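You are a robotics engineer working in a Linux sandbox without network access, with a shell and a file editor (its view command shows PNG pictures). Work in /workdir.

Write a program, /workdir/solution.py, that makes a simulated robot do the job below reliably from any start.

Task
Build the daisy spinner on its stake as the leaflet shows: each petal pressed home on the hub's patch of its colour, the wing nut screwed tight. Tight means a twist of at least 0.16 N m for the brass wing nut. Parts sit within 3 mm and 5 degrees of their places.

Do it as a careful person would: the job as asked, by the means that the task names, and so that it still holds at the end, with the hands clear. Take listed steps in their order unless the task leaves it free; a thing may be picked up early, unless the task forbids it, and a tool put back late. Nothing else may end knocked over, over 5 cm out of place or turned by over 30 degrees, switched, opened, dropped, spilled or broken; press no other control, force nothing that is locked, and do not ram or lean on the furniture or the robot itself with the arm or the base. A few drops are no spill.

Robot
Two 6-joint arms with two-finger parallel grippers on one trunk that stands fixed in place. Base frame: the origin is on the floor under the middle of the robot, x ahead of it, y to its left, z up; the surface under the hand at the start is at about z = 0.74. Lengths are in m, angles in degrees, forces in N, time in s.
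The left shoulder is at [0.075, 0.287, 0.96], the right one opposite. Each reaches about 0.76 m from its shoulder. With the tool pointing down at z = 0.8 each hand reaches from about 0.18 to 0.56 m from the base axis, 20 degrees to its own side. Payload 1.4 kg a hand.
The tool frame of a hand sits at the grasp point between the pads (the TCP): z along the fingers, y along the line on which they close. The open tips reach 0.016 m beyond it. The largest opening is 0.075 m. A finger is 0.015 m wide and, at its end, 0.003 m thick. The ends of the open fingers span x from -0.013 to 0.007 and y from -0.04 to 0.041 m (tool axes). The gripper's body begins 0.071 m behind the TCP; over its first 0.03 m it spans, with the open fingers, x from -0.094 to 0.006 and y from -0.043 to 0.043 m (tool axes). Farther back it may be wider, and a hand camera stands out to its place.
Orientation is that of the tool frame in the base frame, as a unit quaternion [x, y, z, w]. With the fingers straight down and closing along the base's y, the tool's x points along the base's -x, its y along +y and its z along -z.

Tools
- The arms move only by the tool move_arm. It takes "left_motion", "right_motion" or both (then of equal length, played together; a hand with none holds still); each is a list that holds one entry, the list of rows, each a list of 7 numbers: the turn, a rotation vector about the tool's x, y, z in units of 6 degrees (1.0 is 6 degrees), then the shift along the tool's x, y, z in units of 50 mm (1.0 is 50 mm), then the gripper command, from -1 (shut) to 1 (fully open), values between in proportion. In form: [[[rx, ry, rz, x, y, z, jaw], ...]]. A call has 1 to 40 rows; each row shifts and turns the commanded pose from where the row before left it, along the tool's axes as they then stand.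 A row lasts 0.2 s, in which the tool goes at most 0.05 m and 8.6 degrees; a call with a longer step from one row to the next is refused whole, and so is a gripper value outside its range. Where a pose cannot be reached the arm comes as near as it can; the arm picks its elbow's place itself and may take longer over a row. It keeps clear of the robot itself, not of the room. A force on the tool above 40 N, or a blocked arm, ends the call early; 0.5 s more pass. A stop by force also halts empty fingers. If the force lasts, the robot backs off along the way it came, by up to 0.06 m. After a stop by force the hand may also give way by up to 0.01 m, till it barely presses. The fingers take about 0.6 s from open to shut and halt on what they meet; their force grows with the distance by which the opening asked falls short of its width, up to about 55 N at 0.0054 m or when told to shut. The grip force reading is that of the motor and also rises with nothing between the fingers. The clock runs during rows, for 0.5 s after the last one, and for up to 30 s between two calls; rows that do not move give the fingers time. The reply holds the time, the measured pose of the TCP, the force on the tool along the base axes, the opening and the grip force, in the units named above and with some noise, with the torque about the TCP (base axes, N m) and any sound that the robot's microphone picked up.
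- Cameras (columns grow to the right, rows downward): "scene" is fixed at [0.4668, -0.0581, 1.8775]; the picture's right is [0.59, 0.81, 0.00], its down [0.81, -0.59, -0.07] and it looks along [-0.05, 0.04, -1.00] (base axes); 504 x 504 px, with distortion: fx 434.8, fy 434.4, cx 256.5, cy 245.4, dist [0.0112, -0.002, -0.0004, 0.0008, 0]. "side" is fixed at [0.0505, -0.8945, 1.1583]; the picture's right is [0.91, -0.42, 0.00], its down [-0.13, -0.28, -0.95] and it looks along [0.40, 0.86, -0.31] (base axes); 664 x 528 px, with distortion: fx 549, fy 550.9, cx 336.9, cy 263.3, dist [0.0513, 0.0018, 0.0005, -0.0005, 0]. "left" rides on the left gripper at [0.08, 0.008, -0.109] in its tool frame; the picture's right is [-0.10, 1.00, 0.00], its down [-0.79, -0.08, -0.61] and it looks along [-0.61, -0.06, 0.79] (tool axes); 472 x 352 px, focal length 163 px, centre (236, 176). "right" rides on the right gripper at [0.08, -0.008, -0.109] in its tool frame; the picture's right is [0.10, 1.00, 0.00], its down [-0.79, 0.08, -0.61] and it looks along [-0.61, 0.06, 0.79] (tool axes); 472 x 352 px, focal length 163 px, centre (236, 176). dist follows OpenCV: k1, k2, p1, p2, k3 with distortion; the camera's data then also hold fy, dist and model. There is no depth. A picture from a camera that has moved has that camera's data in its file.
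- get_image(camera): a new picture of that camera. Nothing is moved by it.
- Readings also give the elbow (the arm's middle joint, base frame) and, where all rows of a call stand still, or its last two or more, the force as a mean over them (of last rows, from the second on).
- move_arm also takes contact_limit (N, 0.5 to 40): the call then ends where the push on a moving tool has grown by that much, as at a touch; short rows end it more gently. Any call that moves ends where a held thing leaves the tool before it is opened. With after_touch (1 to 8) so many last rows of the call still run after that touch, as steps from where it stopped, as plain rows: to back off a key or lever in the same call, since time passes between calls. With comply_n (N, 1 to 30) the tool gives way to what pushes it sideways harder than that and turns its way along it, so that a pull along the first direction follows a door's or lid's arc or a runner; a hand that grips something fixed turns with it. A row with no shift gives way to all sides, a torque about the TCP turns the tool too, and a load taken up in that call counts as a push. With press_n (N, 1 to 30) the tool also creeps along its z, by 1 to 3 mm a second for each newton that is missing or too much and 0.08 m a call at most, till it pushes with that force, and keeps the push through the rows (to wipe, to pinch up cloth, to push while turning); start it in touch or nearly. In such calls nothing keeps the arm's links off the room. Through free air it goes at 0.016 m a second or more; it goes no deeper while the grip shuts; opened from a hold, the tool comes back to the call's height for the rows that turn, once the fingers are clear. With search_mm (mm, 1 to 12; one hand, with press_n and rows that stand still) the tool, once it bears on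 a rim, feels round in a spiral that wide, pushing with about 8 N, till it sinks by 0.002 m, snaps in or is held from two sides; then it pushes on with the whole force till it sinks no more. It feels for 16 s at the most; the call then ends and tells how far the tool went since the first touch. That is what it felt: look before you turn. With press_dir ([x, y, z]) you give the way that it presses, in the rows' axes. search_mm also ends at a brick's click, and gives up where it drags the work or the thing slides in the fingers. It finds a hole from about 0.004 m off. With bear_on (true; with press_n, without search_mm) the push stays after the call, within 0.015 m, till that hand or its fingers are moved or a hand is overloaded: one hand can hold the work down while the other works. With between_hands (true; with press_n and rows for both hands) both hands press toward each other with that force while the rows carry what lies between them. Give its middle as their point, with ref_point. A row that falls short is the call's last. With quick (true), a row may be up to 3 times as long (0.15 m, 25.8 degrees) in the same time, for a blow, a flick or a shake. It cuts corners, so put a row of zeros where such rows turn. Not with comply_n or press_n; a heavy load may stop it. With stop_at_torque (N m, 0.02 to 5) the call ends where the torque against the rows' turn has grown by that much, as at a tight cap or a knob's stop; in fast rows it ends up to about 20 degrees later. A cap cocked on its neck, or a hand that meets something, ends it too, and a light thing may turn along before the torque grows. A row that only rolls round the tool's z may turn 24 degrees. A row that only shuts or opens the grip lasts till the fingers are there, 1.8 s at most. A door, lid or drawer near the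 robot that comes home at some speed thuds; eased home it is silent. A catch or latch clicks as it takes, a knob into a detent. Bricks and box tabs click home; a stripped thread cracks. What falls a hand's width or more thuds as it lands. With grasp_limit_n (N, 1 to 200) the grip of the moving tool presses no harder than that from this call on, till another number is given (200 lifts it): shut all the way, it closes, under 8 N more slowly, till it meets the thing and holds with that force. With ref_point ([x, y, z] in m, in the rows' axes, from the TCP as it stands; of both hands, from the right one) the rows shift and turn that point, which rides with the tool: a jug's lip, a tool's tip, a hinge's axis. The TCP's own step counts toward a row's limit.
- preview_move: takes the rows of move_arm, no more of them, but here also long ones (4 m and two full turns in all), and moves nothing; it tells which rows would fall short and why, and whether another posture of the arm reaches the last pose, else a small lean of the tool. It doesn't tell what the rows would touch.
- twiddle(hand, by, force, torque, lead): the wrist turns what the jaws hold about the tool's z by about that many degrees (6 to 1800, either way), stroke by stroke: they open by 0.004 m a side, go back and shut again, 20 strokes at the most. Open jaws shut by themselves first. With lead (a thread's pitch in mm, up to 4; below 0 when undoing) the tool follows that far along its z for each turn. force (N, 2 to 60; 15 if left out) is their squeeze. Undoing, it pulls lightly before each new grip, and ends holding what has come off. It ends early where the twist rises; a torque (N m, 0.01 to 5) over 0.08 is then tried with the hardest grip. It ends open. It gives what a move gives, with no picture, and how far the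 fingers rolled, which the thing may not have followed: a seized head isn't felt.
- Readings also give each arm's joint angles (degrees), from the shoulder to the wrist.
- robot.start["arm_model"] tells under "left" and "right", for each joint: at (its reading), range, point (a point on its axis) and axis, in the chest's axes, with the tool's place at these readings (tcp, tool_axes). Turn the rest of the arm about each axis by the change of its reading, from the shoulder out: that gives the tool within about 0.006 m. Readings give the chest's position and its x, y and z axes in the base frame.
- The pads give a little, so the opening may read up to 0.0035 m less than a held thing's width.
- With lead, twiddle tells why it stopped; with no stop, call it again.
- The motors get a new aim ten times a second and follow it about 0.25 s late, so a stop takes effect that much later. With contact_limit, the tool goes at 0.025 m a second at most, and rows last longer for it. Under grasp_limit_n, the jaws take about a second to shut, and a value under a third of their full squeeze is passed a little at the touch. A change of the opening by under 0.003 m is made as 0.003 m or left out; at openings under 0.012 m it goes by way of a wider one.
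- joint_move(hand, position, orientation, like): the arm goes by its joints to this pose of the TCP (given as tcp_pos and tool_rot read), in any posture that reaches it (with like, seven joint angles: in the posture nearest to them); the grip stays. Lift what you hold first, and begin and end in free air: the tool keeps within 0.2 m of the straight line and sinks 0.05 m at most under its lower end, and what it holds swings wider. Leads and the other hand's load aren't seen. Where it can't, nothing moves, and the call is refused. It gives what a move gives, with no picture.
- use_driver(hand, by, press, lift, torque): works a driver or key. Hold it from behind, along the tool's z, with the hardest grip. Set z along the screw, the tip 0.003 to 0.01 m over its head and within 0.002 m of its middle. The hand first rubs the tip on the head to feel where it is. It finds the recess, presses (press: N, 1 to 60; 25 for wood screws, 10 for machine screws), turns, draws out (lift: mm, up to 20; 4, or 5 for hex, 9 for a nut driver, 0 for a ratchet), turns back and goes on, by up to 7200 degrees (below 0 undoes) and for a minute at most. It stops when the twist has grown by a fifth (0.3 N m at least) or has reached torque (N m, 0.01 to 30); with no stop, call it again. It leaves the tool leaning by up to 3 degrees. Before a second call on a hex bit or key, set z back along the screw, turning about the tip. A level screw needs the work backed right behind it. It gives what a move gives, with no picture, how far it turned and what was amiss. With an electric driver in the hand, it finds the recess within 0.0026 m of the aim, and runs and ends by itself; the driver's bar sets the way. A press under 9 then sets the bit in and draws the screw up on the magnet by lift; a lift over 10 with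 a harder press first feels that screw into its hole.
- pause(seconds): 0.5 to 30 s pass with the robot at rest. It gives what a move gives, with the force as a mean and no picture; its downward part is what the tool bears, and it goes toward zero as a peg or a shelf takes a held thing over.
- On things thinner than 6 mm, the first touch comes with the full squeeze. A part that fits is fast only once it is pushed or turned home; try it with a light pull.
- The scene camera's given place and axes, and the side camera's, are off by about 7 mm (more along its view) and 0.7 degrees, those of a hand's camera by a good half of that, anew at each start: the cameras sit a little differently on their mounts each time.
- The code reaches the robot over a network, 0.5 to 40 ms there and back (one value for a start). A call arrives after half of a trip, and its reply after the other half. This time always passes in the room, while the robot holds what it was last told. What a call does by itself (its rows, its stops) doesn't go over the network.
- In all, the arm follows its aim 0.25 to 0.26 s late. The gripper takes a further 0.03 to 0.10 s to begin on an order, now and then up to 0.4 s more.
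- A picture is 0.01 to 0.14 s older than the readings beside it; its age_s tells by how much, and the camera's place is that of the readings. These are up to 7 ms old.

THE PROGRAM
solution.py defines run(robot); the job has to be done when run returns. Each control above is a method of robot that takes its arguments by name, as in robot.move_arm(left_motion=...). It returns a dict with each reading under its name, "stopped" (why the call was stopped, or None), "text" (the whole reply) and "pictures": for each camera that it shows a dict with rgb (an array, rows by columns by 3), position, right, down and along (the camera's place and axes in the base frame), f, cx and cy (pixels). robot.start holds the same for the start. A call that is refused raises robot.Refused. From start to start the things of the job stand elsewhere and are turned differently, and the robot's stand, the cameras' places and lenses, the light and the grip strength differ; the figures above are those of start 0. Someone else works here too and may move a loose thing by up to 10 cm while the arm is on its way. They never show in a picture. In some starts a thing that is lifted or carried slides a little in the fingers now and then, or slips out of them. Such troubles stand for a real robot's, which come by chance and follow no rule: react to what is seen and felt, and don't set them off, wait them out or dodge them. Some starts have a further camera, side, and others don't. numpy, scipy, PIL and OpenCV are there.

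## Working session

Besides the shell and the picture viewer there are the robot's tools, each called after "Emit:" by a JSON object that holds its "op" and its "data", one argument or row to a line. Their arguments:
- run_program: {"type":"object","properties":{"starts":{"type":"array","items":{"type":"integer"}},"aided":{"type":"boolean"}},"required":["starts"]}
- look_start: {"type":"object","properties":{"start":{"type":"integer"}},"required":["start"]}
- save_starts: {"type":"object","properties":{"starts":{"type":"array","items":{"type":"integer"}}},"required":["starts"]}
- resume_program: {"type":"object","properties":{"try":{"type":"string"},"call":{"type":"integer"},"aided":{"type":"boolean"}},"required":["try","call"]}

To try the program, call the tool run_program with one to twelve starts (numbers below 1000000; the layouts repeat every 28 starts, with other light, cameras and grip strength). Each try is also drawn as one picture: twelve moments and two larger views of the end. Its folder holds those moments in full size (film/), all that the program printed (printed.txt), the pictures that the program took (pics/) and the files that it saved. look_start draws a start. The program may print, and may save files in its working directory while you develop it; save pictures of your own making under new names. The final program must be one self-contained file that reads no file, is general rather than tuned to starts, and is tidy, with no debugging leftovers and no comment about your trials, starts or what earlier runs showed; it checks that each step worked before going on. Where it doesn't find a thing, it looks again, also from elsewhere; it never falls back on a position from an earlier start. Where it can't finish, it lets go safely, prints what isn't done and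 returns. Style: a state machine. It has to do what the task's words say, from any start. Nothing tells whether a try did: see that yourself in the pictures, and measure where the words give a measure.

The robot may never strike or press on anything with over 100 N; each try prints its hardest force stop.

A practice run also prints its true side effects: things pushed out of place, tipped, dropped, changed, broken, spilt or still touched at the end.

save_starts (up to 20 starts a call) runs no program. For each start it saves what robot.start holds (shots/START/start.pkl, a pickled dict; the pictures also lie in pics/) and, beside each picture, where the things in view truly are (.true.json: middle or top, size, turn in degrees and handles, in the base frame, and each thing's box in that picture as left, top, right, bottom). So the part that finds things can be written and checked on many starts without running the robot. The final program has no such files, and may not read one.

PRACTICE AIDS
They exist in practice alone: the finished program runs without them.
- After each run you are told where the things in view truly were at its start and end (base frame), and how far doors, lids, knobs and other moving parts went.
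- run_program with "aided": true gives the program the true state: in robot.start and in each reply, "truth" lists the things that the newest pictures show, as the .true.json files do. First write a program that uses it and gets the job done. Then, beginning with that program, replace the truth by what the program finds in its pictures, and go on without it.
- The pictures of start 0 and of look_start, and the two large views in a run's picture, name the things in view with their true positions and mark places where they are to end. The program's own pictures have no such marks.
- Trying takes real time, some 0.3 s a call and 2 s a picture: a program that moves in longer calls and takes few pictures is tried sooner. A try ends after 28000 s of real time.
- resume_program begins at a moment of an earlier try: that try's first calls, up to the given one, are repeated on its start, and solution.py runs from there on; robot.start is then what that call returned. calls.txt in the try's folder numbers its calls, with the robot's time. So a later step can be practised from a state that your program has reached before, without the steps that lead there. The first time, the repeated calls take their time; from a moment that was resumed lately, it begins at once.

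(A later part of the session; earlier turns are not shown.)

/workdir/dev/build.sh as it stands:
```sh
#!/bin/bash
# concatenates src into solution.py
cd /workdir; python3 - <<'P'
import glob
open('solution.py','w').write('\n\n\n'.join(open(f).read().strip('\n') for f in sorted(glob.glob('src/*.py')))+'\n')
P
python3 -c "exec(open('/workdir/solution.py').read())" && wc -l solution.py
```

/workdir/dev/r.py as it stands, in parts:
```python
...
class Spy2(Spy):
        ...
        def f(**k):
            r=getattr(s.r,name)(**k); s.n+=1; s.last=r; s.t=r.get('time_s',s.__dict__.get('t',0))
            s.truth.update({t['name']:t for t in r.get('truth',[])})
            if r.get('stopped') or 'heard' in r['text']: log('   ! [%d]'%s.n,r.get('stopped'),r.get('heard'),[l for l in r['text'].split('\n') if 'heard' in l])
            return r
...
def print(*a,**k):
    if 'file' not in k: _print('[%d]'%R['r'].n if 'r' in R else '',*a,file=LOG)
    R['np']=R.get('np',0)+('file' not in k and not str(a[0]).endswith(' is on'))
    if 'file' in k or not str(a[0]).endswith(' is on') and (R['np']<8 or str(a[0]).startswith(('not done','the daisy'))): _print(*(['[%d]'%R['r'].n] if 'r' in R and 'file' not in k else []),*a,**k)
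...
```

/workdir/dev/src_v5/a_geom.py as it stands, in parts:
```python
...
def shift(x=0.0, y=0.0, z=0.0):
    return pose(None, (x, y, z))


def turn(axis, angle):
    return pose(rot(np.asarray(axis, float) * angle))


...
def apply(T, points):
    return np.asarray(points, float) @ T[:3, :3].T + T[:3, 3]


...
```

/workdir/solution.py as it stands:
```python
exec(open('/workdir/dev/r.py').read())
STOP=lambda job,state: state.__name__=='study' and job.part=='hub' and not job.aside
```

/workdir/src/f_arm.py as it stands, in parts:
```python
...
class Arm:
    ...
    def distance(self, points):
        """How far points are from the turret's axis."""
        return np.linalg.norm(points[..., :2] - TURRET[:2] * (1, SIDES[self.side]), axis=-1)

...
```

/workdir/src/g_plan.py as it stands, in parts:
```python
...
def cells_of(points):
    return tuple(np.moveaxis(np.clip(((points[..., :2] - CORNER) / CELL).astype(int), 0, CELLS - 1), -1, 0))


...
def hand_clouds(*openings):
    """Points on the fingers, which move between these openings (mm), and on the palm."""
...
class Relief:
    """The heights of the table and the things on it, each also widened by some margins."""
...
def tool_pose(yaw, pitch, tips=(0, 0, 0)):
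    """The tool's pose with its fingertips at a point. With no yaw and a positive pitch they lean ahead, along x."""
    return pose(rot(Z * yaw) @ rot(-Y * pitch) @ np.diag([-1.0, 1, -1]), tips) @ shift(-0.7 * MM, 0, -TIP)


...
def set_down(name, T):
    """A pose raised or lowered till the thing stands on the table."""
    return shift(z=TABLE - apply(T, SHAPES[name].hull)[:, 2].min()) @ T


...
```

```bash
cd /workdir; cat dev/r.py; cat /tmp/a.py
```

```text
"""dev run harness: log.txt with details, checkpoints ck/<call>.pkl at each state; RESUME=(run,call) goes on from one"""
exec(open('/workdir/dev/d.py').read())
import io, resource, traceback
LOG=open('log.txt','w',buffering=1) if START is not None else sys.stdout
def log(*a): print(*a,file=LOG)
def fmt(v):
    if isinstance(v,np.ndarray) and v.shape==(4,4): return str(ypr(v).round(1))
    if isinstance(v,(float,np.floating)): return '%.4g'%v
    if isinstance(v,list) and v and isinstance(v[0],tuple): return '.'
    if isinstance(v,(tuple,list)): return '('+','.join(fmt(x) for x in v[:5])+')'
    if isinstance(v,(str,bool,int,type(None),np.bool_)): return str(v)
    if isinstance(v,Arm): return v.side
    if isinstance(v,Grip): return 'G(p%.0f %s o%.0f)'%(math.asin(np.clip(v.pose[0,2],-1,1))/DEG,(apply(v.pose,TIP*Z)*1000).round(),v.opening*1000)
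    return '.'
R={}
def trace(cls,name,extra=None):
    if START is None: return
    f=getattr(cls,name)
    def g(self,*a,**k):
        pre=extra(self,a,None) if extra else None
        r=f(self,*a,**k); log('   [%d] %s %s -> %s %s'%(R['r'].n,name,' '.join(fmt(x) for x in a if fmt(x).strip('(.,)')),fmt(r),extra(self,a,pre) if extra else '')); return r
    setattr(cls,name,g)
def _held(s,a,pre): return s.held if pre is None else 'chg %s plan %s w%.1f'%(tw(inv(pre)@s.held).round(1),tw(s.grip.pose@s.held).round(1),s.arm.width*1000)
trace(Hands,'check_hold',_held)
trace(Spinner,'track',lambda s,a,pre:'' if pre is None else fmt(s.places['hub' if s.built else 'stake']))
trace(Scene,'update',lambda s,a,pre:'' if pre is None else fmt(s.places.get(a[0]))+(' rib %.1f'%s.ribs[a[0]] if a[0] in PATCHES else ''))
trace(Builder,'sight_seat',lambda s,a,pre:'' if pre is None else 'rel %s'%tw(inv(s.scene.places['hub']@mounting(s.part))@s.held_at()).round(1))
trace(Scene,'bare'); trace(Hands,'sight'); trace(Builder,'hop'); trace(Builder,'release_nut'); trace(Builder,'tighten_nut'); trace(Builder,'see_nut',lambda s,a,pre:'' if pre is None else fmt(s.scene.places['nut']))
trace(Route,'best_take'); trace(Route,'best_slide'); trace(Route,'best_put'); trace(Arm,'find_mount')
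trace(Arm,'grip',lambda s,a,pre:'' if pre is None else 'w%.1f'%(s.width*1000))
def _mv(s,a,pre): return '' if pre is None else 'miss %s F%s'%(((apply(s.pose,TIP*Z)-apply(a[0],TIP*Z))*1000).round(1),s.force.round())
_move=Arm.move
def move(s,T,pace=0.1,free=True):
    _move(s,T,pace,free)
    if not free: log('   [%d] down %s'%(R['r'].n,_mv(s,[T],1)))
Arm.move=move
_settle=Arm.settle
def settle(s,T,*a):
    n=R['r'].n; _settle(s,T,*a); log('   [%d] settle x%d %s'%(R['r'].n,R['r'].n-n,_mv(s,[T],1)))
Arm.settle=settle
_look=Arm.look
def look(s):
    p=_look(s); os.makedirs('ck',exist_ok=True); open('ck/pics.txt','a').write('%d %.5f %s\n'%(R['r'].n,s.width,' '.join('%.6f'%v for v in p.pose.ravel()))); return p
Arm.look=look
exec(open('/workdir/dev/pic.py').read())
class Spy2(Spy):
    def __getattr__(s,name):
        def f(**k):
            r=getattr(s.r,name)(**k); s.n+=1; s.last=r; s.t=r.get('time_s',s.__dict__.get('t',0))
            s.truth.update({t['name']:t for t in r.get('truth',[])})
            if r.get('stopped') or 'heard' in r['text']: log('   ! [%d]'%s.n,r.get('stopped'),r.get('heard'),[l for l in r['text'].split('\n') if 'heard' in l])
            return r
        return f
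class Pk(pickle.Pickler):
    def persistent_id(s,o):
        if isinstance(o,Spy): return 'robot'
        if isinstance(o,type) and globals().get(o.__name__) is o and o.__module__ not in ('builtins','numpy'): return o.__name__
class Un(pickle.Unpickler):
    def persistent_load(s,i): return R.get('r') if i=='robot' else globals()[i]
def load_ck(run,call):
    job,name=Un(open(f'/workdir/runs/{run}/ck/{call}.pkl','rb')).load()
    job.__dict__.setdefault('over',False); job.scene.__dict__.setdefault('ribs',dict.fromkeys(PATCHES,-SLIGHT))
    for a in job.hands.arms: a.__dict__.setdefault('adrift',False)
    g=job.hands.grip
    if g is not None and 'for_building' in g.__dict__: g.finishing=g.__dict__.pop('for_building')
    return job,name
_step=Job.step; SEQ=[]; STOP=None
def step(job,state):
    r=R['r']; os.makedirs('ck',exist_ok=True); job.hands.arms and [setattr(a,'reply',{k:v for k,v in a.reply.items() if k!='pictures'}) for a in job.hands.arms]
    if not os.path.exists(f'ck/{r.n}.pkl'): Pk(open(f'ck/{r.n}.pkl','wb')).dump((job,state.__name__))
    log('== %d t%.0f cpu%.0f %s %s%s %s'%(r.n,r.__dict__.get('t',0),time.process_time(),state.__name__,job.part,' aside'*job.aside,job.hands.arm and job.hands.arm.side))
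    if STOP and STOP(job,state): return None
    def guarded():
        try: return state()
        except (ValueError,LookupError,cv2.error) as e:
            if isinstance(e,job.robot.Refused): raise
            raise RuntimeError('BUG') from e
    guarded.__name__=state.__name__
    return _step(job,guarded)
Job.step=step
_print=print
def print(*a,**k):
    if 'file' not in k: _print('[%d]'%R['r'].n if 'r' in R else '',*a,file=LOG)
    R['np']=R.get('np',0)+('file' not in k and not str(a[0]).endswith(' is on'))
    if 'file' in k or not str(a[0]).endswith(' is on') and (R['np']<8 or str(a[0]).startswith(('not done','the daisy'))): _print(*(['[%d]'%R['r'].n] if 'r' in R and 'file' not in k else []),*a,**k)
def summary(robot):
    if not robot.truth or STOP: return
    robot.get_image(camera='scene'); t=robot.truth; h=t['spinner hub']; out=[]
    for c in ORDER[1:7]:
        p=t[c+' petal']; d=rot(-Z*(h['yaw']+PATCHES[c])*DEG)@(np.array(p['centre'])-h['centre'])*1000
        out.append('%s %.0f/%.0f/%.0f/%d'%(c[0],d[0]-78,d[1],d[2]-7,(p['yaw']-h['yaw']+180)%360-180))
    s=' '.join(out)+' nutz %.0f'%((t['brass wing nut']['centre'][2]-0.83)*1000); log('SUM',s); _print(s)
if START is None: print=_print
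_built=Job.built
def built(job,seat):
    _built(job,seat)
    if job.part in PATCHES and START is not None:
        p=job.hands.arm.look(); H=job.scene.places['hub']; B=[(SHAPES[n],H@mounting(n)) for n in job.spinner.built if n!='hub']
        H=fit(SHAPES['hub'],H,[p],leeway(1.5,3,3,2.5),(4,*FINE),B)[0]; T=fit(SHAPES[job.part],H@mounting(job.part),[p],leeway(3,4,0.6,0.6),(4,*FINE))[0]
        log('   SEAT',job.part,tw(inv(H@mounting(job.part))@T).round(1))
Job.built=built
RESUME=None
def run(robot):
    R['r']=robot=Spy2(robot)
    try:
        if RESUME is None: Job(robot).run()
        else:
            robot.n=RESUME[1]; job,name=load_ck(*RESUME); job.wake=getattr(job,name); job.run()
    except Exception:
        traceback.print_exc(); traceback.print_exc(file=LOG)
    try: summary(robot)
    except Exception as e: _print('no summary',repr(e))
    _print('cpu %.0f mem %d'%(time.process_time(),resource.getrusage(resource.RUSAGE_SELF).ru_maxrss/1024))
exec(open('/workdir/dev/r.py').read())
class FR: Refused=KeyError
R['r']=FR
def pinches(name):
    level=inv(set_down(name,PETAL_RESTS[False]))@shift(z=TABLE); out=[]; f=hand_clouds(20)[0]
    for yaw in range(135,271,15):
        for pitch in (56,62):
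            for spin in (-100,-90,-80,80,90,100):
                T=tool_pose(yaw*DEG,pitch*DEG)@turn(Z,spin*DEG)
                pts=apply(T,f); low=pts[pts[:,2].argmin()]; T=shift(0,0,0.0005-low[2])@T
                tip=apply(T,(0.0007,-np.sign(T[2,1])*0.01,TIP))
                aim=np.array([0.085,0.012+0.0*yaw,0]); d=rot(Z*yaw*DEG)[:,0]
                best=None
                for back in np.arange(0.05,-0.005,-0.001):
                    P=level@shift(*(aim-back*d-tip)[:2])@T
                    if SHAPES[name].distance(apply(P,f)).min()<0.0005: break
                    best=P
                if best is not None: out.append(((yaw,pitch,spin),best))
    return out
G=pinches('orange')
own=Relief({'orange':set_down('orange',PETAL_RESTS[False])})
for k,P in G:
    if k[1]==62 and k[2]==90:
        Q=set_down('orange',PETAL_RESTS[False])@P; tip=apply(Q,(0.0007,-np.sign(Q[2,1])*0.01,TIP)); d=unit(Q[:3,2]*(1,1,0))
        depth=next(s for s in np.arange(0,0.04,0.001) if own.dips((tip-s*d)[None]*(1,1,0)+(0,0,TABLE))[0]<=1e-4); print(k,((tip-(0,0,TABLE))*1000).round(),'depth',depth)
for a in ('052_start4:115','052_start32:103','052_start60:103','051_start14:109'):
    run,call=a.split(':'); job,name=load_ck(run,int(call)); job.failed=[]; r=job.route(); T=job.scene.places['orange']
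    for arm in job.hands.arms:
        P=np.array([T@p for _,p in G]); B=np.array([shift(*-0.022*unit(p[:3,2]*(1,1,0)))@p for p in P])
        e=np.maximum(effort(arm,r.relief,P,(0.02,)),effort(arm,r.relief,B,(0.02,)))
        print(a,arm.side,np.isfinite(strain(arm,P)).sum(),[(G[k][0],round(e[k],1)) for k in np.argsort(e)[:8] if np.isfinite(e[k])])
```

```bash
cd /workdir; cp -r src dev/src_v6; dev/build.sh
```

```text
2783 solution.py
```

Emit:
{"op": "run_program", "data": {
  "starts": [112,117]
}}

```text
start 112: the program ran to its end; ended at 1352 s after 981 calls; force stops 0; side effects: none; picture: runs/053_start112/film.png
truly, at the start (base frame, m): spinner hub middle [0.299, 0.151, 0.752], turned -141.0 degrees; daisy centre middle [0.432, -0.106, 0.748], turned 140.0 degrees; red petal middle [0.607, -0.091, 0.748], turned 127.0 degrees; orange petal middle [0.548, 0.244, 0.771], turned 25.0 degrees; yellow petal middle [0.332, -0.228, 0.748], turned 65.0 degrees; green petal middle [0.604, 0.093, 0.748], turned 137.0 degrees; blue petal middle [0.646, -0.324, 0.748], turned 137.0 degrees; purple petal middle [0.483, 0.25, 0.771], turned 145.0 degrees; brass wing nut middle [0.469, 0.051, 0.748], turned 112.0 degrees; right petal rack middle [0.517, -0.266, 0.754], turned -87.0 degrees; spinner stake middle [0.408, 0.0, 0.787], turned -90.0 degrees; left petal rack middle [0.484, 0.242, 0.754], turned 85.0 degrees
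truly, at the end (base frame, m): spinner hub middle [0.522, 0.0, 0.788], turned -1.0 degrees; daisy centre middle [0.522, 0.0, 0.808], turned -132.0 degrees; red petal middle [0.6, 0.0, 0.796], turned 1.0 degrees; orange petal middle [0.562, 0.066, 0.795], turned 0.0 degrees; yellow petal middle [0.484, 0.067, 0.795], turned -2.0 degrees; green petal middle [0.444, 0.002, 0.795], turned -3.0 degrees; blue petal middle [0.482, -0.066, 0.795], turned 0.0 degrees; purple petal middle [0.559, -0.068, 0.795], turned -3.0 degrees; brass wing nut middle [0.522, 0.0, 0.83], turned -16.0 degrees
the hub is on
the yellow is on
the orange is on
the red is on
the purple is on
the blue is on
turn_hub: the fingertips did not get down between the patches
the green is on
the centre is on
the nut is on
the daisy spinner is built

start 117: the program ran to its end; ended at 1387 s after 1119 calls; force stops 0; side effects: none; picture: runs/053_start117/film.png
truly, at the start (base frame, m): spinner hub middle [0.376, 0.385, 0.752], turned -170.0 degrees; daisy centre middle [0.332, 0.004, 0.748], turned 20.0 degrees; red petal middle [0.386, 0.001, 0.75], turned 140.0 degrees; orange petal middle [0.61, 0.319, 0.771], turned -3.0 degrees; yellow petal middle [0.363, -0.247, 0.749], turned -10.0 degrees; green petal middle [0.505, 0.387, 0.771], turned -123.0 degrees; blue petal middle [0.615, 0.002, 0.748], turned 106.0 degrees; purple petal middle [0.556, 0.354, 0.771], turned 117.0 degrees; brass wing nut middle [0.558, 0.155, 0.748], turned -81.0 degrees; right petal rack middle [0.442, -0.155, 0.754], turned -101.0 degrees; spinner stake middle [0.457, 0.1, 0.787], turned -90.0 degrees; left petal rack middle [0.552, 0.346, 0.754], turned 57.0 degrees
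truly, at the end (base frame, m): spinner hub middle [0.555, 0.1, 0.788], turned -3.0 degrees; daisy centre middle [0.555, 0.1, 0.808], turned 61.0 degrees; red petal middle [0.633, 0.096, 0.795], turned -3.0 degrees; orange petal middle [0.598, 0.164, 0.795], turned -2.0 degrees; yellow petal middle [0.518, 0.167, 0.795], turned -1.0 degrees; green petal middle [0.478, 0.104, 0.795], turned -3.0 degrees; blue petal middle [0.514, 0.035, 0.795], turned -1.0 degrees; purple petal middle [0.592, 0.032, 0.795], turned -3.0 degrees; brass wing nut middle [0.555, 0.1, 0.83], turned -29.0 degrees; left petal rack middle [0.551, 0.346, 0.754], turned 57.0 degrees
take: the left arm was stopped in row 5 (left hand): the held thing left the tool; the commanded pose is now the measured one
the hub is on
the yellow is on
build_petal: the orange petal did not go over its pegs
the orange is on
the red is on
the purple is on
the blue is on
the green is on
the centre is on
the nut is on
the daisy spinner is built
```

View /workdir/runs/053_start112/film.png

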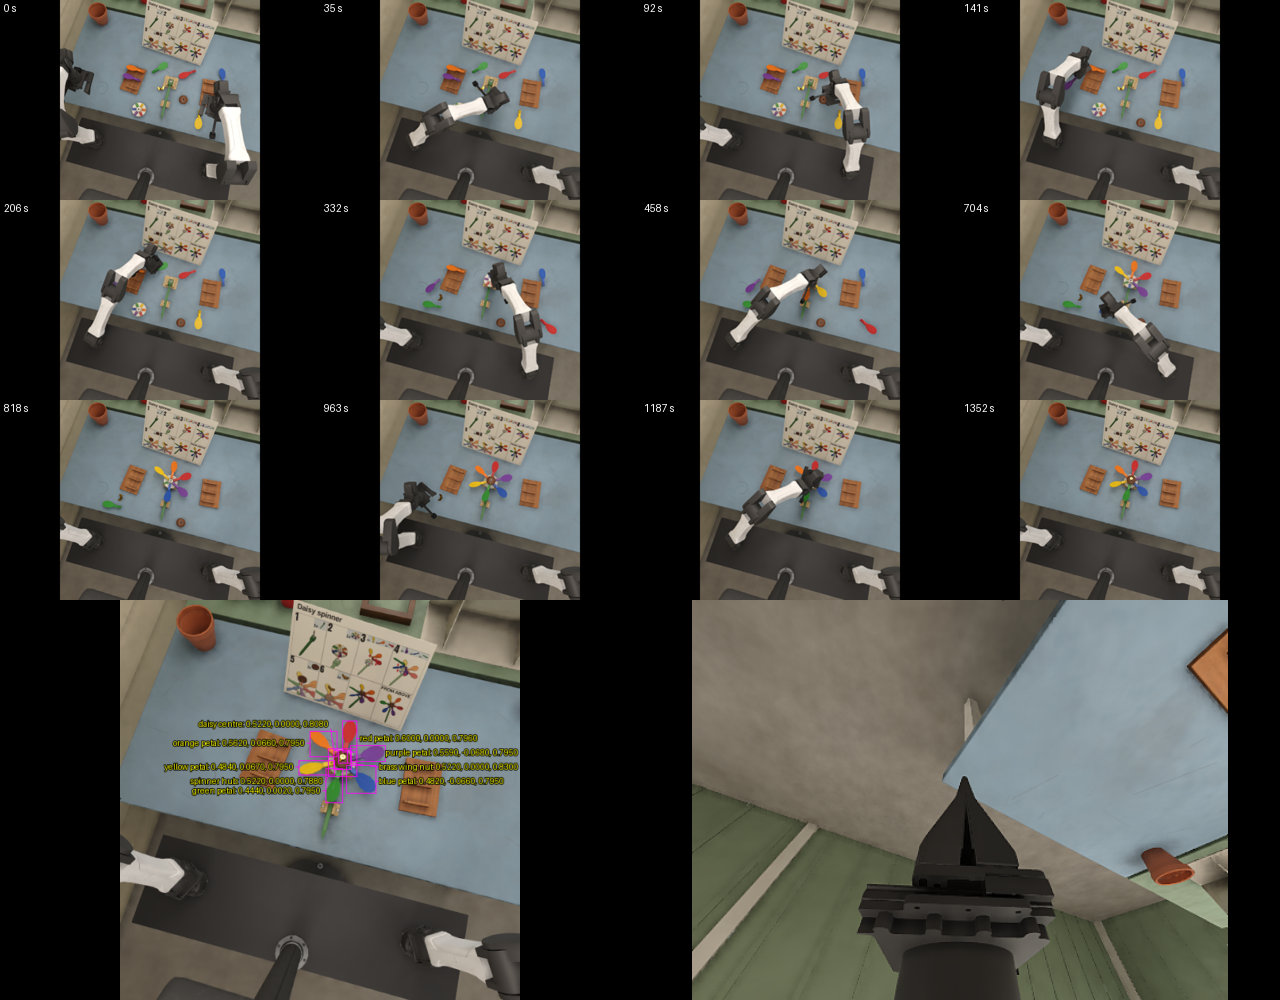

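```bash
cd /workdir; cat src/f_arm.py; cat src/i_body.py
```

```text
# ---------------------------------------------------------------- the arms

STIFFNESS = np.array([80.0, 80, 80, 10, 10, 10])
STICKING = np.radians([0.22, 0.75, 0.45, 0.35, 0.35, 0.35])
WIDEST = 0.075
MOUNTS = {'left': untwist(np.array([-0.4965, -0.5473, 1.6016, 0.08, 0.0079, -0.1092])),
          'right': untwist(np.array([-0.5335, -0.4837, 1.4155, 0.08, -0.0079, -0.1088]))}
# joint offsets, shift of the arm's foot, play in the turret
USUAL_ERROR = np.r_[np.zeros(9), 0.12 * DEG]
ERROR_SPREAD = np.r_[np.radians([1.0, 0.7, 0.7, 3, 3, 3]), 0.015, 0.015, 0.012, 0.08 * DEG]


class Setback(Exception):
    """A step did not go as planned."""


class Arm:
    """One arm. Poses are true ones: the readings' errors are learnt from the hand's camera."""

    def __init__(self, robot, side):
        self.robot, self.side = robot, side
        self.error, self.mount, self.sightings = USUAL_ERROR.copy(), MOUNTS[side], []
        self.table_colour, self.stretch = None, 0.0
        self.slack, self.bias, self.lead = 0.0, np.zeros(6), np.zeros(6)
        self.joints, self.snaps = None, 0
        self.take(robot.start)
        self.command, self.adrift, self.opening = self.read_pose, False, WIDEST

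    def take(self, reply):
        side = self.side
        self.reply = reply
        self.snaps += 'snap' in str(reply.get('heard', ''))
        self.read_pose = pose(Rotation.from_quat(reply[side + '_tool_rot']).as_matrix(), reply[side + '_tcp_pos'])
        self.width = reply[side + '_gripper_width']
        self.force = np.array(reply.get(side + '_mean force', reply[side + '_wrist_force']))
        self.moment = np.array(reply[side + '_moment'])
        angles, k = np.radians(reply[side + '_joint angles']), SIDES[side]
        q = np.array([-k * angles[0], angles[1], angles[3] - 90 * DEG, angles[4],
                      k * (angles[5] - 90 * DEG), -k * angles[6]])
        weights = np.r_[[1.0] * 3, [4.0] * 3]
        miss = twist(inv(forward(side, q)) @ self.read_pose) * weights
        J = jacobian(side, q) * weights[:, None]
        q += np.linalg.solve(J.T @ J + np.eye(6), J.T @ miss)
        if self.joints is not None:
            self.slack = float(np.clip(self.slack + (q[0] - self.joints[0]) / max(self.error[9], 0.03 * DEG), -1, 1))
        self.joints = q

    def true_pose(self, q, slack, error=None):
        error = self.error if error is None else error
        q = q + error[:6]
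        q[0] -= slack * error[9]
        return shift(*error[6:9]) @ forward(self.side, q)

    @property
    def pose(self):
        return self.true_pose(self.joints, self.slack)

    def solve(self, T):
        """The joint readings at which the tool truly is at T."""
        return inverse(self.side, shift(*-self.error[6:9]) @ T) - self.error[:6]

    def room(self, q):
        """How far the joints are from their nearest limit. The elbow must stay bent, as it reads and as it truly is."""
        spare = (LONGEST_SPAN - span_of(q) - self.stretch * np.cos(q[..., 0])) * DEG / (1.5 * MM)
        return np.nan_to_num(np.minimum(np.minimum(q - LOW, HIGH - q).min(-1), spare), nan=-1.0)

    def distance(self, points):
        """How far points are from the turret's axis."""
        return np.linalg.norm(points[..., :2] - TURRET[:2] * (1, SIDES[self.side]), axis=-1)

    def reaches(self, T, spare=0.0):
        return self.room(self.solve(T)) > spare * DEG

    # seeing

    def look(self):
        data = self.robot.get_image(camera=self.side)['pictures'][self.side]
        blockers = [(hand_shape_seen(self.width), inv(self.mount))]
        picture = Picture(data, self.pose @ self.mount, blockers, self.table_colour)
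        picture.joints, picture.slack = self.joints, self.slack
        return picture

    def find_mount(self):
        """Finds where the camera sits on the hand, from the outline of the fingers."""
        picture = self.look()
        picture.blockers = []
        shape, expected = fingers_shape(self.width), self.pose @ self.mount @ inv(MOUNTS[self.side])
        T, _ = fit(shape, expected, [picture], leeway(0.3, 0.3, 4, 4), COARSE + FINE)
        self.mount = inv(T) @ picture.pose
        return likeness(shape, T, picture)[0]

    def learn(self, picture, seen, firmness, truly):
        """Corrects the readings' errors by a thing that was seen at one pose and is known to be at another."""
        doubt = np.linalg.inv(firmness) + np.linalg.inv(leeway(0.15, 0.12, 0.4, 0.4))
        weights = np.linalg.inv(np.linalg.cholesky(doubt))
        self.sightings.append((picture.joints, picture.slack, self.mount @ inv(picture.pose) @ seen, inv(truly), weights))

        def misses(error):
            return np.array([w @ twist(back @ self.true_pose(q, slack, error) @ held)
                             for q, slack, held, back, w in self.sightings])

        for _ in range(3):
            now = misses(self.error)
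            J = np.stack([(misses(self.error + 1e-3 * step) - now) / 1e-3 for step in np.diag(ERROR_SPREAD)], 2)
            trust = 1 / np.sqrt(1 + np.sum(now ** 2, 1) / 24) if len(now) > 3 else np.ones(len(now))
            J, now = (J * trust[:, None, None]).reshape(-1, 10), (now * trust[:, None]).ravel()
            off = (self.error - USUAL_ERROR) / ERROR_SPREAD
            self.error = self.error - ERROR_SPREAD * np.linalg.solve(J.T @ J + np.eye(10), J.T @ now + off)
        self.stretch = max(0.0, (forward(self.side, HOME) - forward(self.side, HOME + self.error[:6]))[0, 3])

    # moving

    def rows(self, commands):
        rows, at = [], self.command
        for T in commands:
            distance, angle = gap(at, T)
            count = max(1, math.ceil(max(distance / 0.048, angle / (8.3 * DEG))))
            for step in [between(at, T, (i + 1) / count) for i in range(count)]:
                move = twist(inv(at) @ step)
                rows.append([float(v) for v in np.r_[move[:3] / (6 * DEG), move[3:] / 0.05, 2 * self.opening / WIDEST - 1]])
                at = step
        return rows

    def play(self, commands, **options):
        """Sends commanded poses, one to a row."""
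        rows = self.rows(commands)
        self.command = commands[-1]
        for first in range(0, len(rows), 40):
            reply = self.robot.move_arm(**{self.side + '_motion': [rows[first:first + 40]]}, **options)
            self.take(reply)
            if reply['stopped']:
                self.command, self.lead = self.read_pose, np.zeros(6)
                raise Setback(f"the {self.side} arm was {reply['stopped']}")
            if 'out of reach' in reply['text']:
                # The robot's own aim has fallen short as well, and is only roughly known till the next jump.
                self.command, self.adrift = forward(self.side, self.joints + self.lead + self.bias), True
                raise Setback(f'the {self.side} arm fell short')

    def jump(self, command):
        """Lets the robot find its own way to a commanded pose, through free air."""
        self.take(self.robot.joint_move(hand=self.side, position=command[:3, 3].tolist(),
                                        orientation=Rotation.from_matrix(command[:3, :3]).as_quat().tolist()))
        self.command, self.adrift = command, False

    def commands(self, way, force=None, torque=None):
        """The commands that take the soft, sticking joints along a way while the tool pushes."""
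        commands, at = [], self.joints.copy()
        at[0] -= self.slack * self.error[9]
        for q in way:
            going = abs(q - at) > 0.03 * DEG
            self.lead = np.where(going, np.sign(q - at) * (STICKING + np.eye(6)[0] * self.error[9]), self.lead)
            at = np.where(going, q, at)
            aim = q + self.lead + self.bias
            if force is not None:
                R = self.true_pose(q, 0)[:3, :3]
                wrench = np.r_[R.T @ (np.zeros(3) if torque is None else torque), R.T @ force]
                aim = aim + jacobian(self.side, q + self.error[:6]).T @ wrench / STIFFNESS
            commands.append(forward(self.side, np.clip(aim, LOW - 2.5 * DEG, HIGH + 2.5 * DEG)))
        return commands

    def follow(self, way, free=True, **options):
        """Goes along a list of joint readings; in free air it learns how the joints hang."""
        self.play(self.commands(list(way) + [way[-1]]), **options)
        if free:
            wanted = way[-1] + np.eye(6)[0] * self.slack * self.error[9]
            self.bias = np.clip(self.bias + 0.4 * np.clip(wanted - self.joints, -0.6 * DEG, 0.6 * DEG), -2 * DEG, 2 * DEG)

    def line(self, T, pace, start=None):
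        """The joint readings along a straight line, at this pace in m/s."""
        start = self.pose if start is None else start
        distance, angle = gap(start, T)
        count = max(1, math.ceil(max(distance, 0.2 * angle) / (0.2 * pace)))
        way = [self.solve(between(start, T, (i + 1) / count)) for i in range(count)]
        if self.room(np.array(way)).min() < min(-1.5 * DEG, self.room(self.joints) - 0.5 * DEG):
            raise Setback(f'the {self.side} arm cannot reach along that line')
        return way

    def move(self, T, pace=0.1, free=True):
        self.follow(self.line(T, pace), free)

    def settle(self, T, within=0.6 * MM):
        """Goes to a pose in free air, and tries again while the joints stick short of it."""
        for _ in range(4):
            self.move(T, 0.04)
            if np.linalg.norm((apply(self.pose, TIP * Z) - apply(T, TIP * Z)) * (1, 1, 0.4)) < within:
                break

    def push(self, poses, force):
        """Pushes with a force while it goes through some poses, one to a row, unless that is beyond the arm."""
        commands = self.commands([self.solve(T) for T in poses], force)
        if self.allowed(commands):
            self.play(commands)

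    def wait(self, seconds):
        """Stands still, which gives the fingers time to shut on nothing."""
        self.play([self.command] * round(seconds / 0.2))

    def arc(self, goal, start=None):
        """The joint readings of an even swing of all joints."""
        start = self.joints if start is None else start
        count = max(1, math.ceil(abs(goal - start) @ (0.45, 0.4, 0.3, 0.2, 0.2, 0.15) / 0.055),
                    math.ceil(abs(goal - start).max() / (7 * DEG)))
        return [start + (goal - start) * (i + 1) / count for i in range(count)]

    def allowed(self, commands):
        """Whether the robot will follow some commands, as far as its joints and its own body are concerned."""
        return 'fall short' not in self.robot.preview_move(**{self.side + '_motion': [self.rows(commands)[:40]]})['text']

    def grip(self, opening, force=None):
        """Moves the fingers. A part that shifts between them may halt them once."""
        self.opening = float(np.clip(opening, 0, WIDEST))
        options = {} if force is None else {'grasp_limit_n': force}
        try:
            self.play([self.command], **options)
        except Setback:
            self.play([self.command], **options)


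def hand_shape_seen(opening):
    """What the hand's camera sees of the hand."""
    shape = Shape()
    for side in (-1, 1):
        shape.loft(*finger_sections(side, opening))
    return shape.box(-95, 8, -46, 46, -101, -61).drum(36, -200, -101, 8, (-44, 0)).done()


# ------------------------------------------------- both arms in the room

# The hand's yaw, pitch and roll (degrees), and the camera's distance, for the views from which an arm learns its errors.
LESSONS = ((0, 10, 0, 0.28), (70, 0, 0, 0.24), (-70, 0, 0, 0.24), (0, 30, 0, 0.22),
           (90, -10, -25, 0.23), (-90, -10, 25, 0.23), (30, 20, 0, 0.21))


def gaze(R, point, distance):
    """The tool's pose with these axes at which its camera has a clear view of a point."""
    return pose(R, point - R @ (EYE + distance * SIGHT))


def parking_place(arm):
    k = SIDES[arm.side]
    return pose(tool_pose(k * 60 * DEG, 0)[:3, :3], (0.2, k * 0.55, 0.97))


class Body:
    """The two arms, of which one works while the other is parked, and the part that the working one holds."""

    def __init__(self, robot, scene):
        self.robot, self.scene = robot, scene
        self.arms = [Arm(robot, side) for side in SIDES]
        self.arm = None
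        self.part, self.held = None, None

    def relief(self, *without):
        return Relief(self.scene.without(self.part, *without))

    def load(self):
        return None if self.part is None else apply(self.held, cloud_of(self.part))

    def rise(self, height=HOVER):
        """Lifts the hand straight up as far as it reaches, or else draws it up and back."""
        arm = self.arm
        for part in (1, 0.7, 0.4):
            goal = shift(z=part * height) @ arm.pose
            if arm.reaches(goal, -1):
                return arm.move(goal, 0.06)
        arm.follow(arm.arc(raised(arm.side, arm.joints, 0.6 * height, 0.002)), free=False)

    def get_clear(self):
        """Lifts the hand till there is room all round it and its load."""
        for _ in range(3):
            if self.relief().lack(self.arm.pose[None], (self.arm.width,), (PASSING,), self.load())[0, 0] > 0:
                self.rise(0.035)

    def swing(self, goal):
        """Takes the working arm to a posture by a way that touches nothing."""
        arm = self.arm
        if arm.room(goal) < -1 * DEG:
            raise Setback(f'the {arm.side} arm cannot take that posture')
        for _ in range(2):
            for way in ways(arm, self.relief(), goal, self.load())[:4]:
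                if arm.allowed([forward(arm.side, q) for q in way]):
                    arm.follow(way)
                    return arm.jump(arm.command) if arm.adrift else None
            self.get_clear()
            arm.grip(arm.opening)
        raise Setback(f'there is no free way for the {arm.side} arm')

    def go(self, T):
        self.swing(self.arm.solve(T))

    def park(self):
        if self.arm is not None:
            self.swing(inverse(self.arm.side, parking_place(self.arm)))
        self.arm = None

    def use(self, arm):
        """Makes an arm the working one."""
        if self.arm is not arm:
            self.park()
        self.arm = arm

    def overview(self):
        """The fixed camera's picture."""
        data = self.robot.get_image(camera='scene')['pictures']['scene']
        return Picture(data, camera_pose(data))

    def views(self, points, distances, count, without=()):
        """Pictures of some points on the table, from directions well apart."""
        arm, middle = self.arm, points.mean(0)
        options = [(gaze(leaning(arm, middle, lean, yaw), middle, distance), 20 * distance)
                   for distance in distances for lean in (-15, 0, 15, 30, 45, 58) for yaw in range(-90, 91, 30)]
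        poses, costs = (np.array(column) for column in zip(*options))
        free = arm.reaches(poses, 6) & (self.relief().lack(poses, (arm.width, arm.opening), (PASSING,))[:, 0] < 0)
        poses, costs = poses[free], costs[free]
        eyes = (poses @ arm.mount)[:, :3, 3]
        for shape, T in self.scene.shapes('robot', *without):
            if np.linalg.norm(apply(T, shape.middle) - middle) < shape.radius + 0.1:
                costs += [5 * shape.hides(eye, apply(inv(T), points)).mean() for eye in apply(inv(T), eyes)]
        sights = unit(eyes - middle)
        costs += 2 * (1 - sights[:, 2])
        pictures = []
        for _ in range(count + 4):
            if len(pictures) == count or not np.isfinite(costs).any():
                break
            k = (costs + 0.25 * abs(arm.solve(poses) - arm.joints).max(1)).argmin()
            costs[k] = np.inf
            try:
                self.go(poses[k])
            except Setback:
                continue
            pictures.append(arm.look())
            costs += 4 * np.maximum(0, 1 - np.arccos(np.clip(sights @ sights[k], -1, 1)) / (45 * DEG))
        return pictures

    def calibrate(self):
        """Learns the working arm's errors from views of the cradle, and returns these views."""
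        arm, cradle = self.arm, self.scene.places['cradle']
        point, pictures = apply(cradle, (-0.04, 0, 0.02)), []
        for *angles, distance in LESSONS:
            for lean in (0, 10, 20, 30):
                try:
                    self.go(gaze(leaning(arm, point, lean, *angles), point, distance))
                    break
                except Setback:
                    continue
            picture = arm.look()
            pictures.append(picture)
            options = []
            for _, T in search(SHAPES[STAND], [cradle @ turn(Z, yaw * DEG) for yaw in (-8, -4, 0, 4, 8)], picture,
                               0.06 if len(arm.sightings) < 3 else 0.02)[:2]:
                T = fit(SHAPES[STAND], T, [picture], leeway(4, 4, 15, 15), COARSE)[0]
                T, firmness = fit(SHAPES['cradle'], T, [picture], leeway(4, 4, 15, 15), FINE, [(SHAPES['stake'], T)])
                options.append((likeness(SHAPES['cradle'], T, picture, [(SHAPES['stake'], T)])[0], T, firmness))
            score, T, firmness = max(options, key=lambda option: option[0], default=(0, None, None))
            if score > 0.5:
                arm.learn(picture, T, firmness, cradle)
        if len(arm.sightings) < 4:
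            raise Setback(f'the {arm.side} camera did not see the cradle well enough')
        arm.table_colour = np.median([picture.table_colour for picture in pictures], axis=0)
        for picture in pictures:
            picture.pose = arm.true_pose(picture.joints, picture.slack) @ arm.mount
        return pictures
```

```bash
cd /workdir; grep -n "petal\|BLADE\|BAR\|PETAL_TIP\|OVER\|finger_sections\|^TIP" src/d_things.py src/c_shape.py src/b_kin.py | head -40; sed -n '/^def petal_shape/,/^$/p;/^def finger_sections/,/^$/p;/^def palm_shape/,/^$/p' src/d_things.py; cat dev/t_ck.py
```

```text
src/d_things.py:5:TIP = 0.016
src/d_things.py:6:# In a petal's frame: the plane of its blade, its tip, the middle of its bar, and the half turn about that bar.
src/d_things.py:7:BLADE = shift(z=0.0072) @ turn(X, 27.7 * DEG)
src/d_things.py:8:PETAL_TIP, BAR = np.array([0.11, 0, 0.0072]), np.array([0.011, 0, 0.00575])
src/d_things.py:9:OVER = about(BAR, rot(X * math.pi))
src/d_things.py:12:def finger_sections(side, opening):
src/d_things.py:23:        shape.loft(*finger_sections(side, opening), paint='dark')
src/d_things.py:74:    """The origin is under its middle, and petals on it point along x."""
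src/d_things.py:95:def petal_shape(colour):
src/d_things.py:102:    faces = [apply(BLADE, np.column_stack([blade, np.full(len(blade), z)]) * MM) / MM for z in (-0.9, 0.9)]
src/d_things.py:127:          'something': Shape().drum(50, 0, 30, 12).done(), **{colour: petal_shape(colour) for colour in PATCHES}}
def finger_sections(side, opening):
    levels = ((16, -4.6, 0, 2.65), (3, -17, 0.1, 4.95), (-10.8, -29.4, 0.9, 7.5),
              (-36, -51.5, 2.3, 18), (-49, -75, 1.8, 23.3), (-65, -92, 2, 24.5))
    half = opening / MM / 2
    return [rectangle(back, 6, side * (half + inner), side * (half + outer), z) for z, back, inner, outer in levels]

def palm_shape(opening):
    """The hand without its fingers: rail, wrist and camera."""
    half = max(45, opening / MM / 2 + 26)
    shape = Shape().box(-95, 8, -half, half, -76, -62).box(-95, 8, -46, 46, -101, -76).drum(36, -200, -101, 8, (-44, 0))
    camera = Shape().box(-12.5, 12.5, -22, 22, -12.5, 12.5)
    return shape.box(-15, 80, -14, 14, -133, -121).add(camera, shift(0.093, 0, -0.127) @ turn(Y, -38 * DEG)).done()

def petal_shape(colour):
    """The origin is under the root, between its two holes, and x points along the blade."""
    shape = Shape().box(-11.9, 33, -6.9, 6.9, 0, 11.5, colour)
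    for x in (-5.5, 5.5):
        shape.mark(ring(2.87, 11.5, 10, (x, 0))).mark(ring(2.87, 0, 10, (x, 0)), normal=-Z)
    half = [(33.1, 7.4), (48.4, 17), (70.3, 23.55), (90.3, 22), (104.2, 13.1), (109.8, 0.8)]
    blade = np.array(half + [(x, -y) for x, y in half[::-1]])
    faces = [apply(BLADE, np.column_stack([blade, np.full(len(blade), z)]) * MM) / MM for z in (-0.9, 0.9)]
    return shape.loft(*faces, paint=colour).done()

"""t_ck.py run:call ...: plans on from a checkpoint with perfect hands, till the part is taken"""
exec(open('/workdir/dev/r.py').read())
class FR: Refused=KeyError
R['r']=FR
for a in sys.argv[1:]:
    run,call=a.split(':'); job,name=load_ck(run,int(call)); sc=job.scene; sc.__dict__.setdefault('table_top',np.ones(CELLS,bool)); n=job.part; job.failed=[]; out=[]; t0=time.time()
    job.over=overturned(n,sc.places[n])
    for _ in range(6):
        cost,state,plan=job.best_step()
        if not np.isfinite(cost): out.append('NONE'); break
        if state.__name__=='take': out.append('take %.0f %s'%(cost,fmt(plan[:2]))); break
        arm,tools,by,g=plan; T=sc.places[n]; sc.places[n]=at_rest(n,by@T)
        out.append('%s %.0f %s tip%s lean%.0f n%d -> %s'%(fmt(g) if g else 'push',cost,arm.side,(apply(inv(T)@tools[0],TIP*Z)*1000).round()[:2],angle_between(tools[0][:3,2],-Z)/DEG,len(tools),ypr(sc.places[n]).round()[[0,3,4]]))
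    print(a,name,'%.0fs'%(time.time()-t0),*out,sep='\n   ')
```

```bash
cd /workdir; cat dev/ed.py; cat > /tmp/b.py <<'E'
exec(open('/workdir/dev/r.py').read())
name='orange'
rest=set_down(name,PETAL_RESTS[False]); f=hand_clouds(20)[0]; f=f[f[:,2]>-0.02]
own=Relief({name:rest}); inside=cv2.distanceTransform((own.widened[0]>TABLE+1e-4).astype(np.uint8),cv2.DIST_L2,5)*2
def contact(yaw,pitch,spin,aim,side=0):
    T=tool_pose(yaw*DEG,pitch*DEG)@turn(Z,spin*DEG)
    T=shift(z=TABLE+0.0005-apply(T,f)[:,2].min())@T
    tip=apply(T,(0.0007,-np.sign(T[2,1])*0.01,TIP)); d=rot(Z*yaw*DEG)[:,0]; s=np.cross(Z,d)*side*MM; best=None
    for back in np.arange(0.05,-0.001,-0.001):
        P=shift(*(np.r_[aim,0]*MM+s-back*d-tip)[:2])@T
        if SHAPES[name].distance(apply(inv(rest)@P,f)).min()<0.0003: break
        best=P
    t=apply(best,(0.0007,-np.sign(T[2,1])*0.01,TIP))
    return inside[cells_of(t[None])][0]
for yaw in range(150,300,15):
    print(yaw,*[(aim,[[int(contact(yaw,57,spin,aim,s)) for s in (-3,0,3)] for spin in (80,100,-80,-100)]) for aim in ((85,8),(85,13))])
E
python3 /tmp/b.py
```

```text
import glob as _g
def _file(a):
    F=[f for f in sorted(_g.glob('/workdir/src/*.py')) if a in open(f).read()]
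    n=sum(open(f).read().count(a) for f in F)
    if n!=1: print('!! SKIPPED',n,'matches:',a[:70]); return None
    return F[0]
def sub(a,b):
    f=_file(a)
    if f: s=open(f).read(); open(f,'w').write(s.replace(a,b))
def cut(a,b,new=''):
    """replace from the start of a up to the start of b (None: end of file)"""
    f=_file(a)
    if not f: return
    s=open(f).read(); i=s.index(a); j=len(s) if b is None else s.find(b,i+1)
    if j<0: print('!! SKIPPED no end',b[:60]); return
    open(f,'w').write(s[:i]+new+s[j:])
150 ((85, 8), [[5, 4, 2], [2, 2, 0], [0, 2, 0], [4, 4, 4]]) ((85, 13), [[2, 5, 4], [2, 4, 2], [0, 2, 2], [2, 5, 4]])
165 ((85, 8), [[4, 5, 4], [2, 4, 2], [2, 2, 2], [4, 5, 4]]) ((85, 13), [[4, 4, 6], [2, 2, 4], [0, 0, 4], [4, 4, 4]])
180 ((85, 8), [[7, 6, 6], [5, 2, 4], [2, 2, 4], [5, 6, 6]]) ((85, 13), [[6, 6, 7], [2, 5, 4], [0, 2, 0], [2, 5, 5]])
195 ((85, 8), [[9, 8, 8], [4, 7, 6], [2, 2, 2], [7, 8, 8]]) ((85, 13), [[8, 8, 7], [6, 5, 6], [0, 2, 2], [6, 7, 7]])
210 ((85, 8), [[11, 12, 11], [8, 8, 8], [4, 4, 5], [11, 9, 10]]) ((85, 13), [[10, 12, 12], [8, 6, 7], [2, 2, 4], [8, 9, 9]])
225 ((85, 8), [[14, 13, 14], [12, 10, 9], [6, 7, 7], [14, 13, 14]]) ((85, 13), [[10, 12, 13], [10, 12, 10], [4, 7, 5], [10, 12, 13]])
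240 ((85, 8), [[16, 15, 14], [14, 13, 11], [8, 8, 9], [16, 15, 14]]) ((85, 13), [[10, 12, 13], [10, 12, 13], [8, 8, 8], [10, 12, 13]])
255 ((85, 8), [[14, 15, 12], [14, 15, 14], [10, 11, 10], [16, 15, 14]]) ((85, 13), [[12, 12, 11], [12, 12, 11], [10, 12, 11], [12, 12, 11]])
270 ((85, 8), [[10, 10, 8], [14, 15, 14], [14, 14, 14], [14, 14, 12]]) ((85, 13), [[10, 10, 8], [12, 12, 10], [12, 12, 10], [12, 12, 10]])
285 ((85, 8), [[8, 6, 6], [16, 15, 15], [16, 15, 15], [12, 12, 11]]) ((85, 13), [[6, 6, 6], [12, 12, 11], [12, 12, 11], [12, 12, 11]])
```

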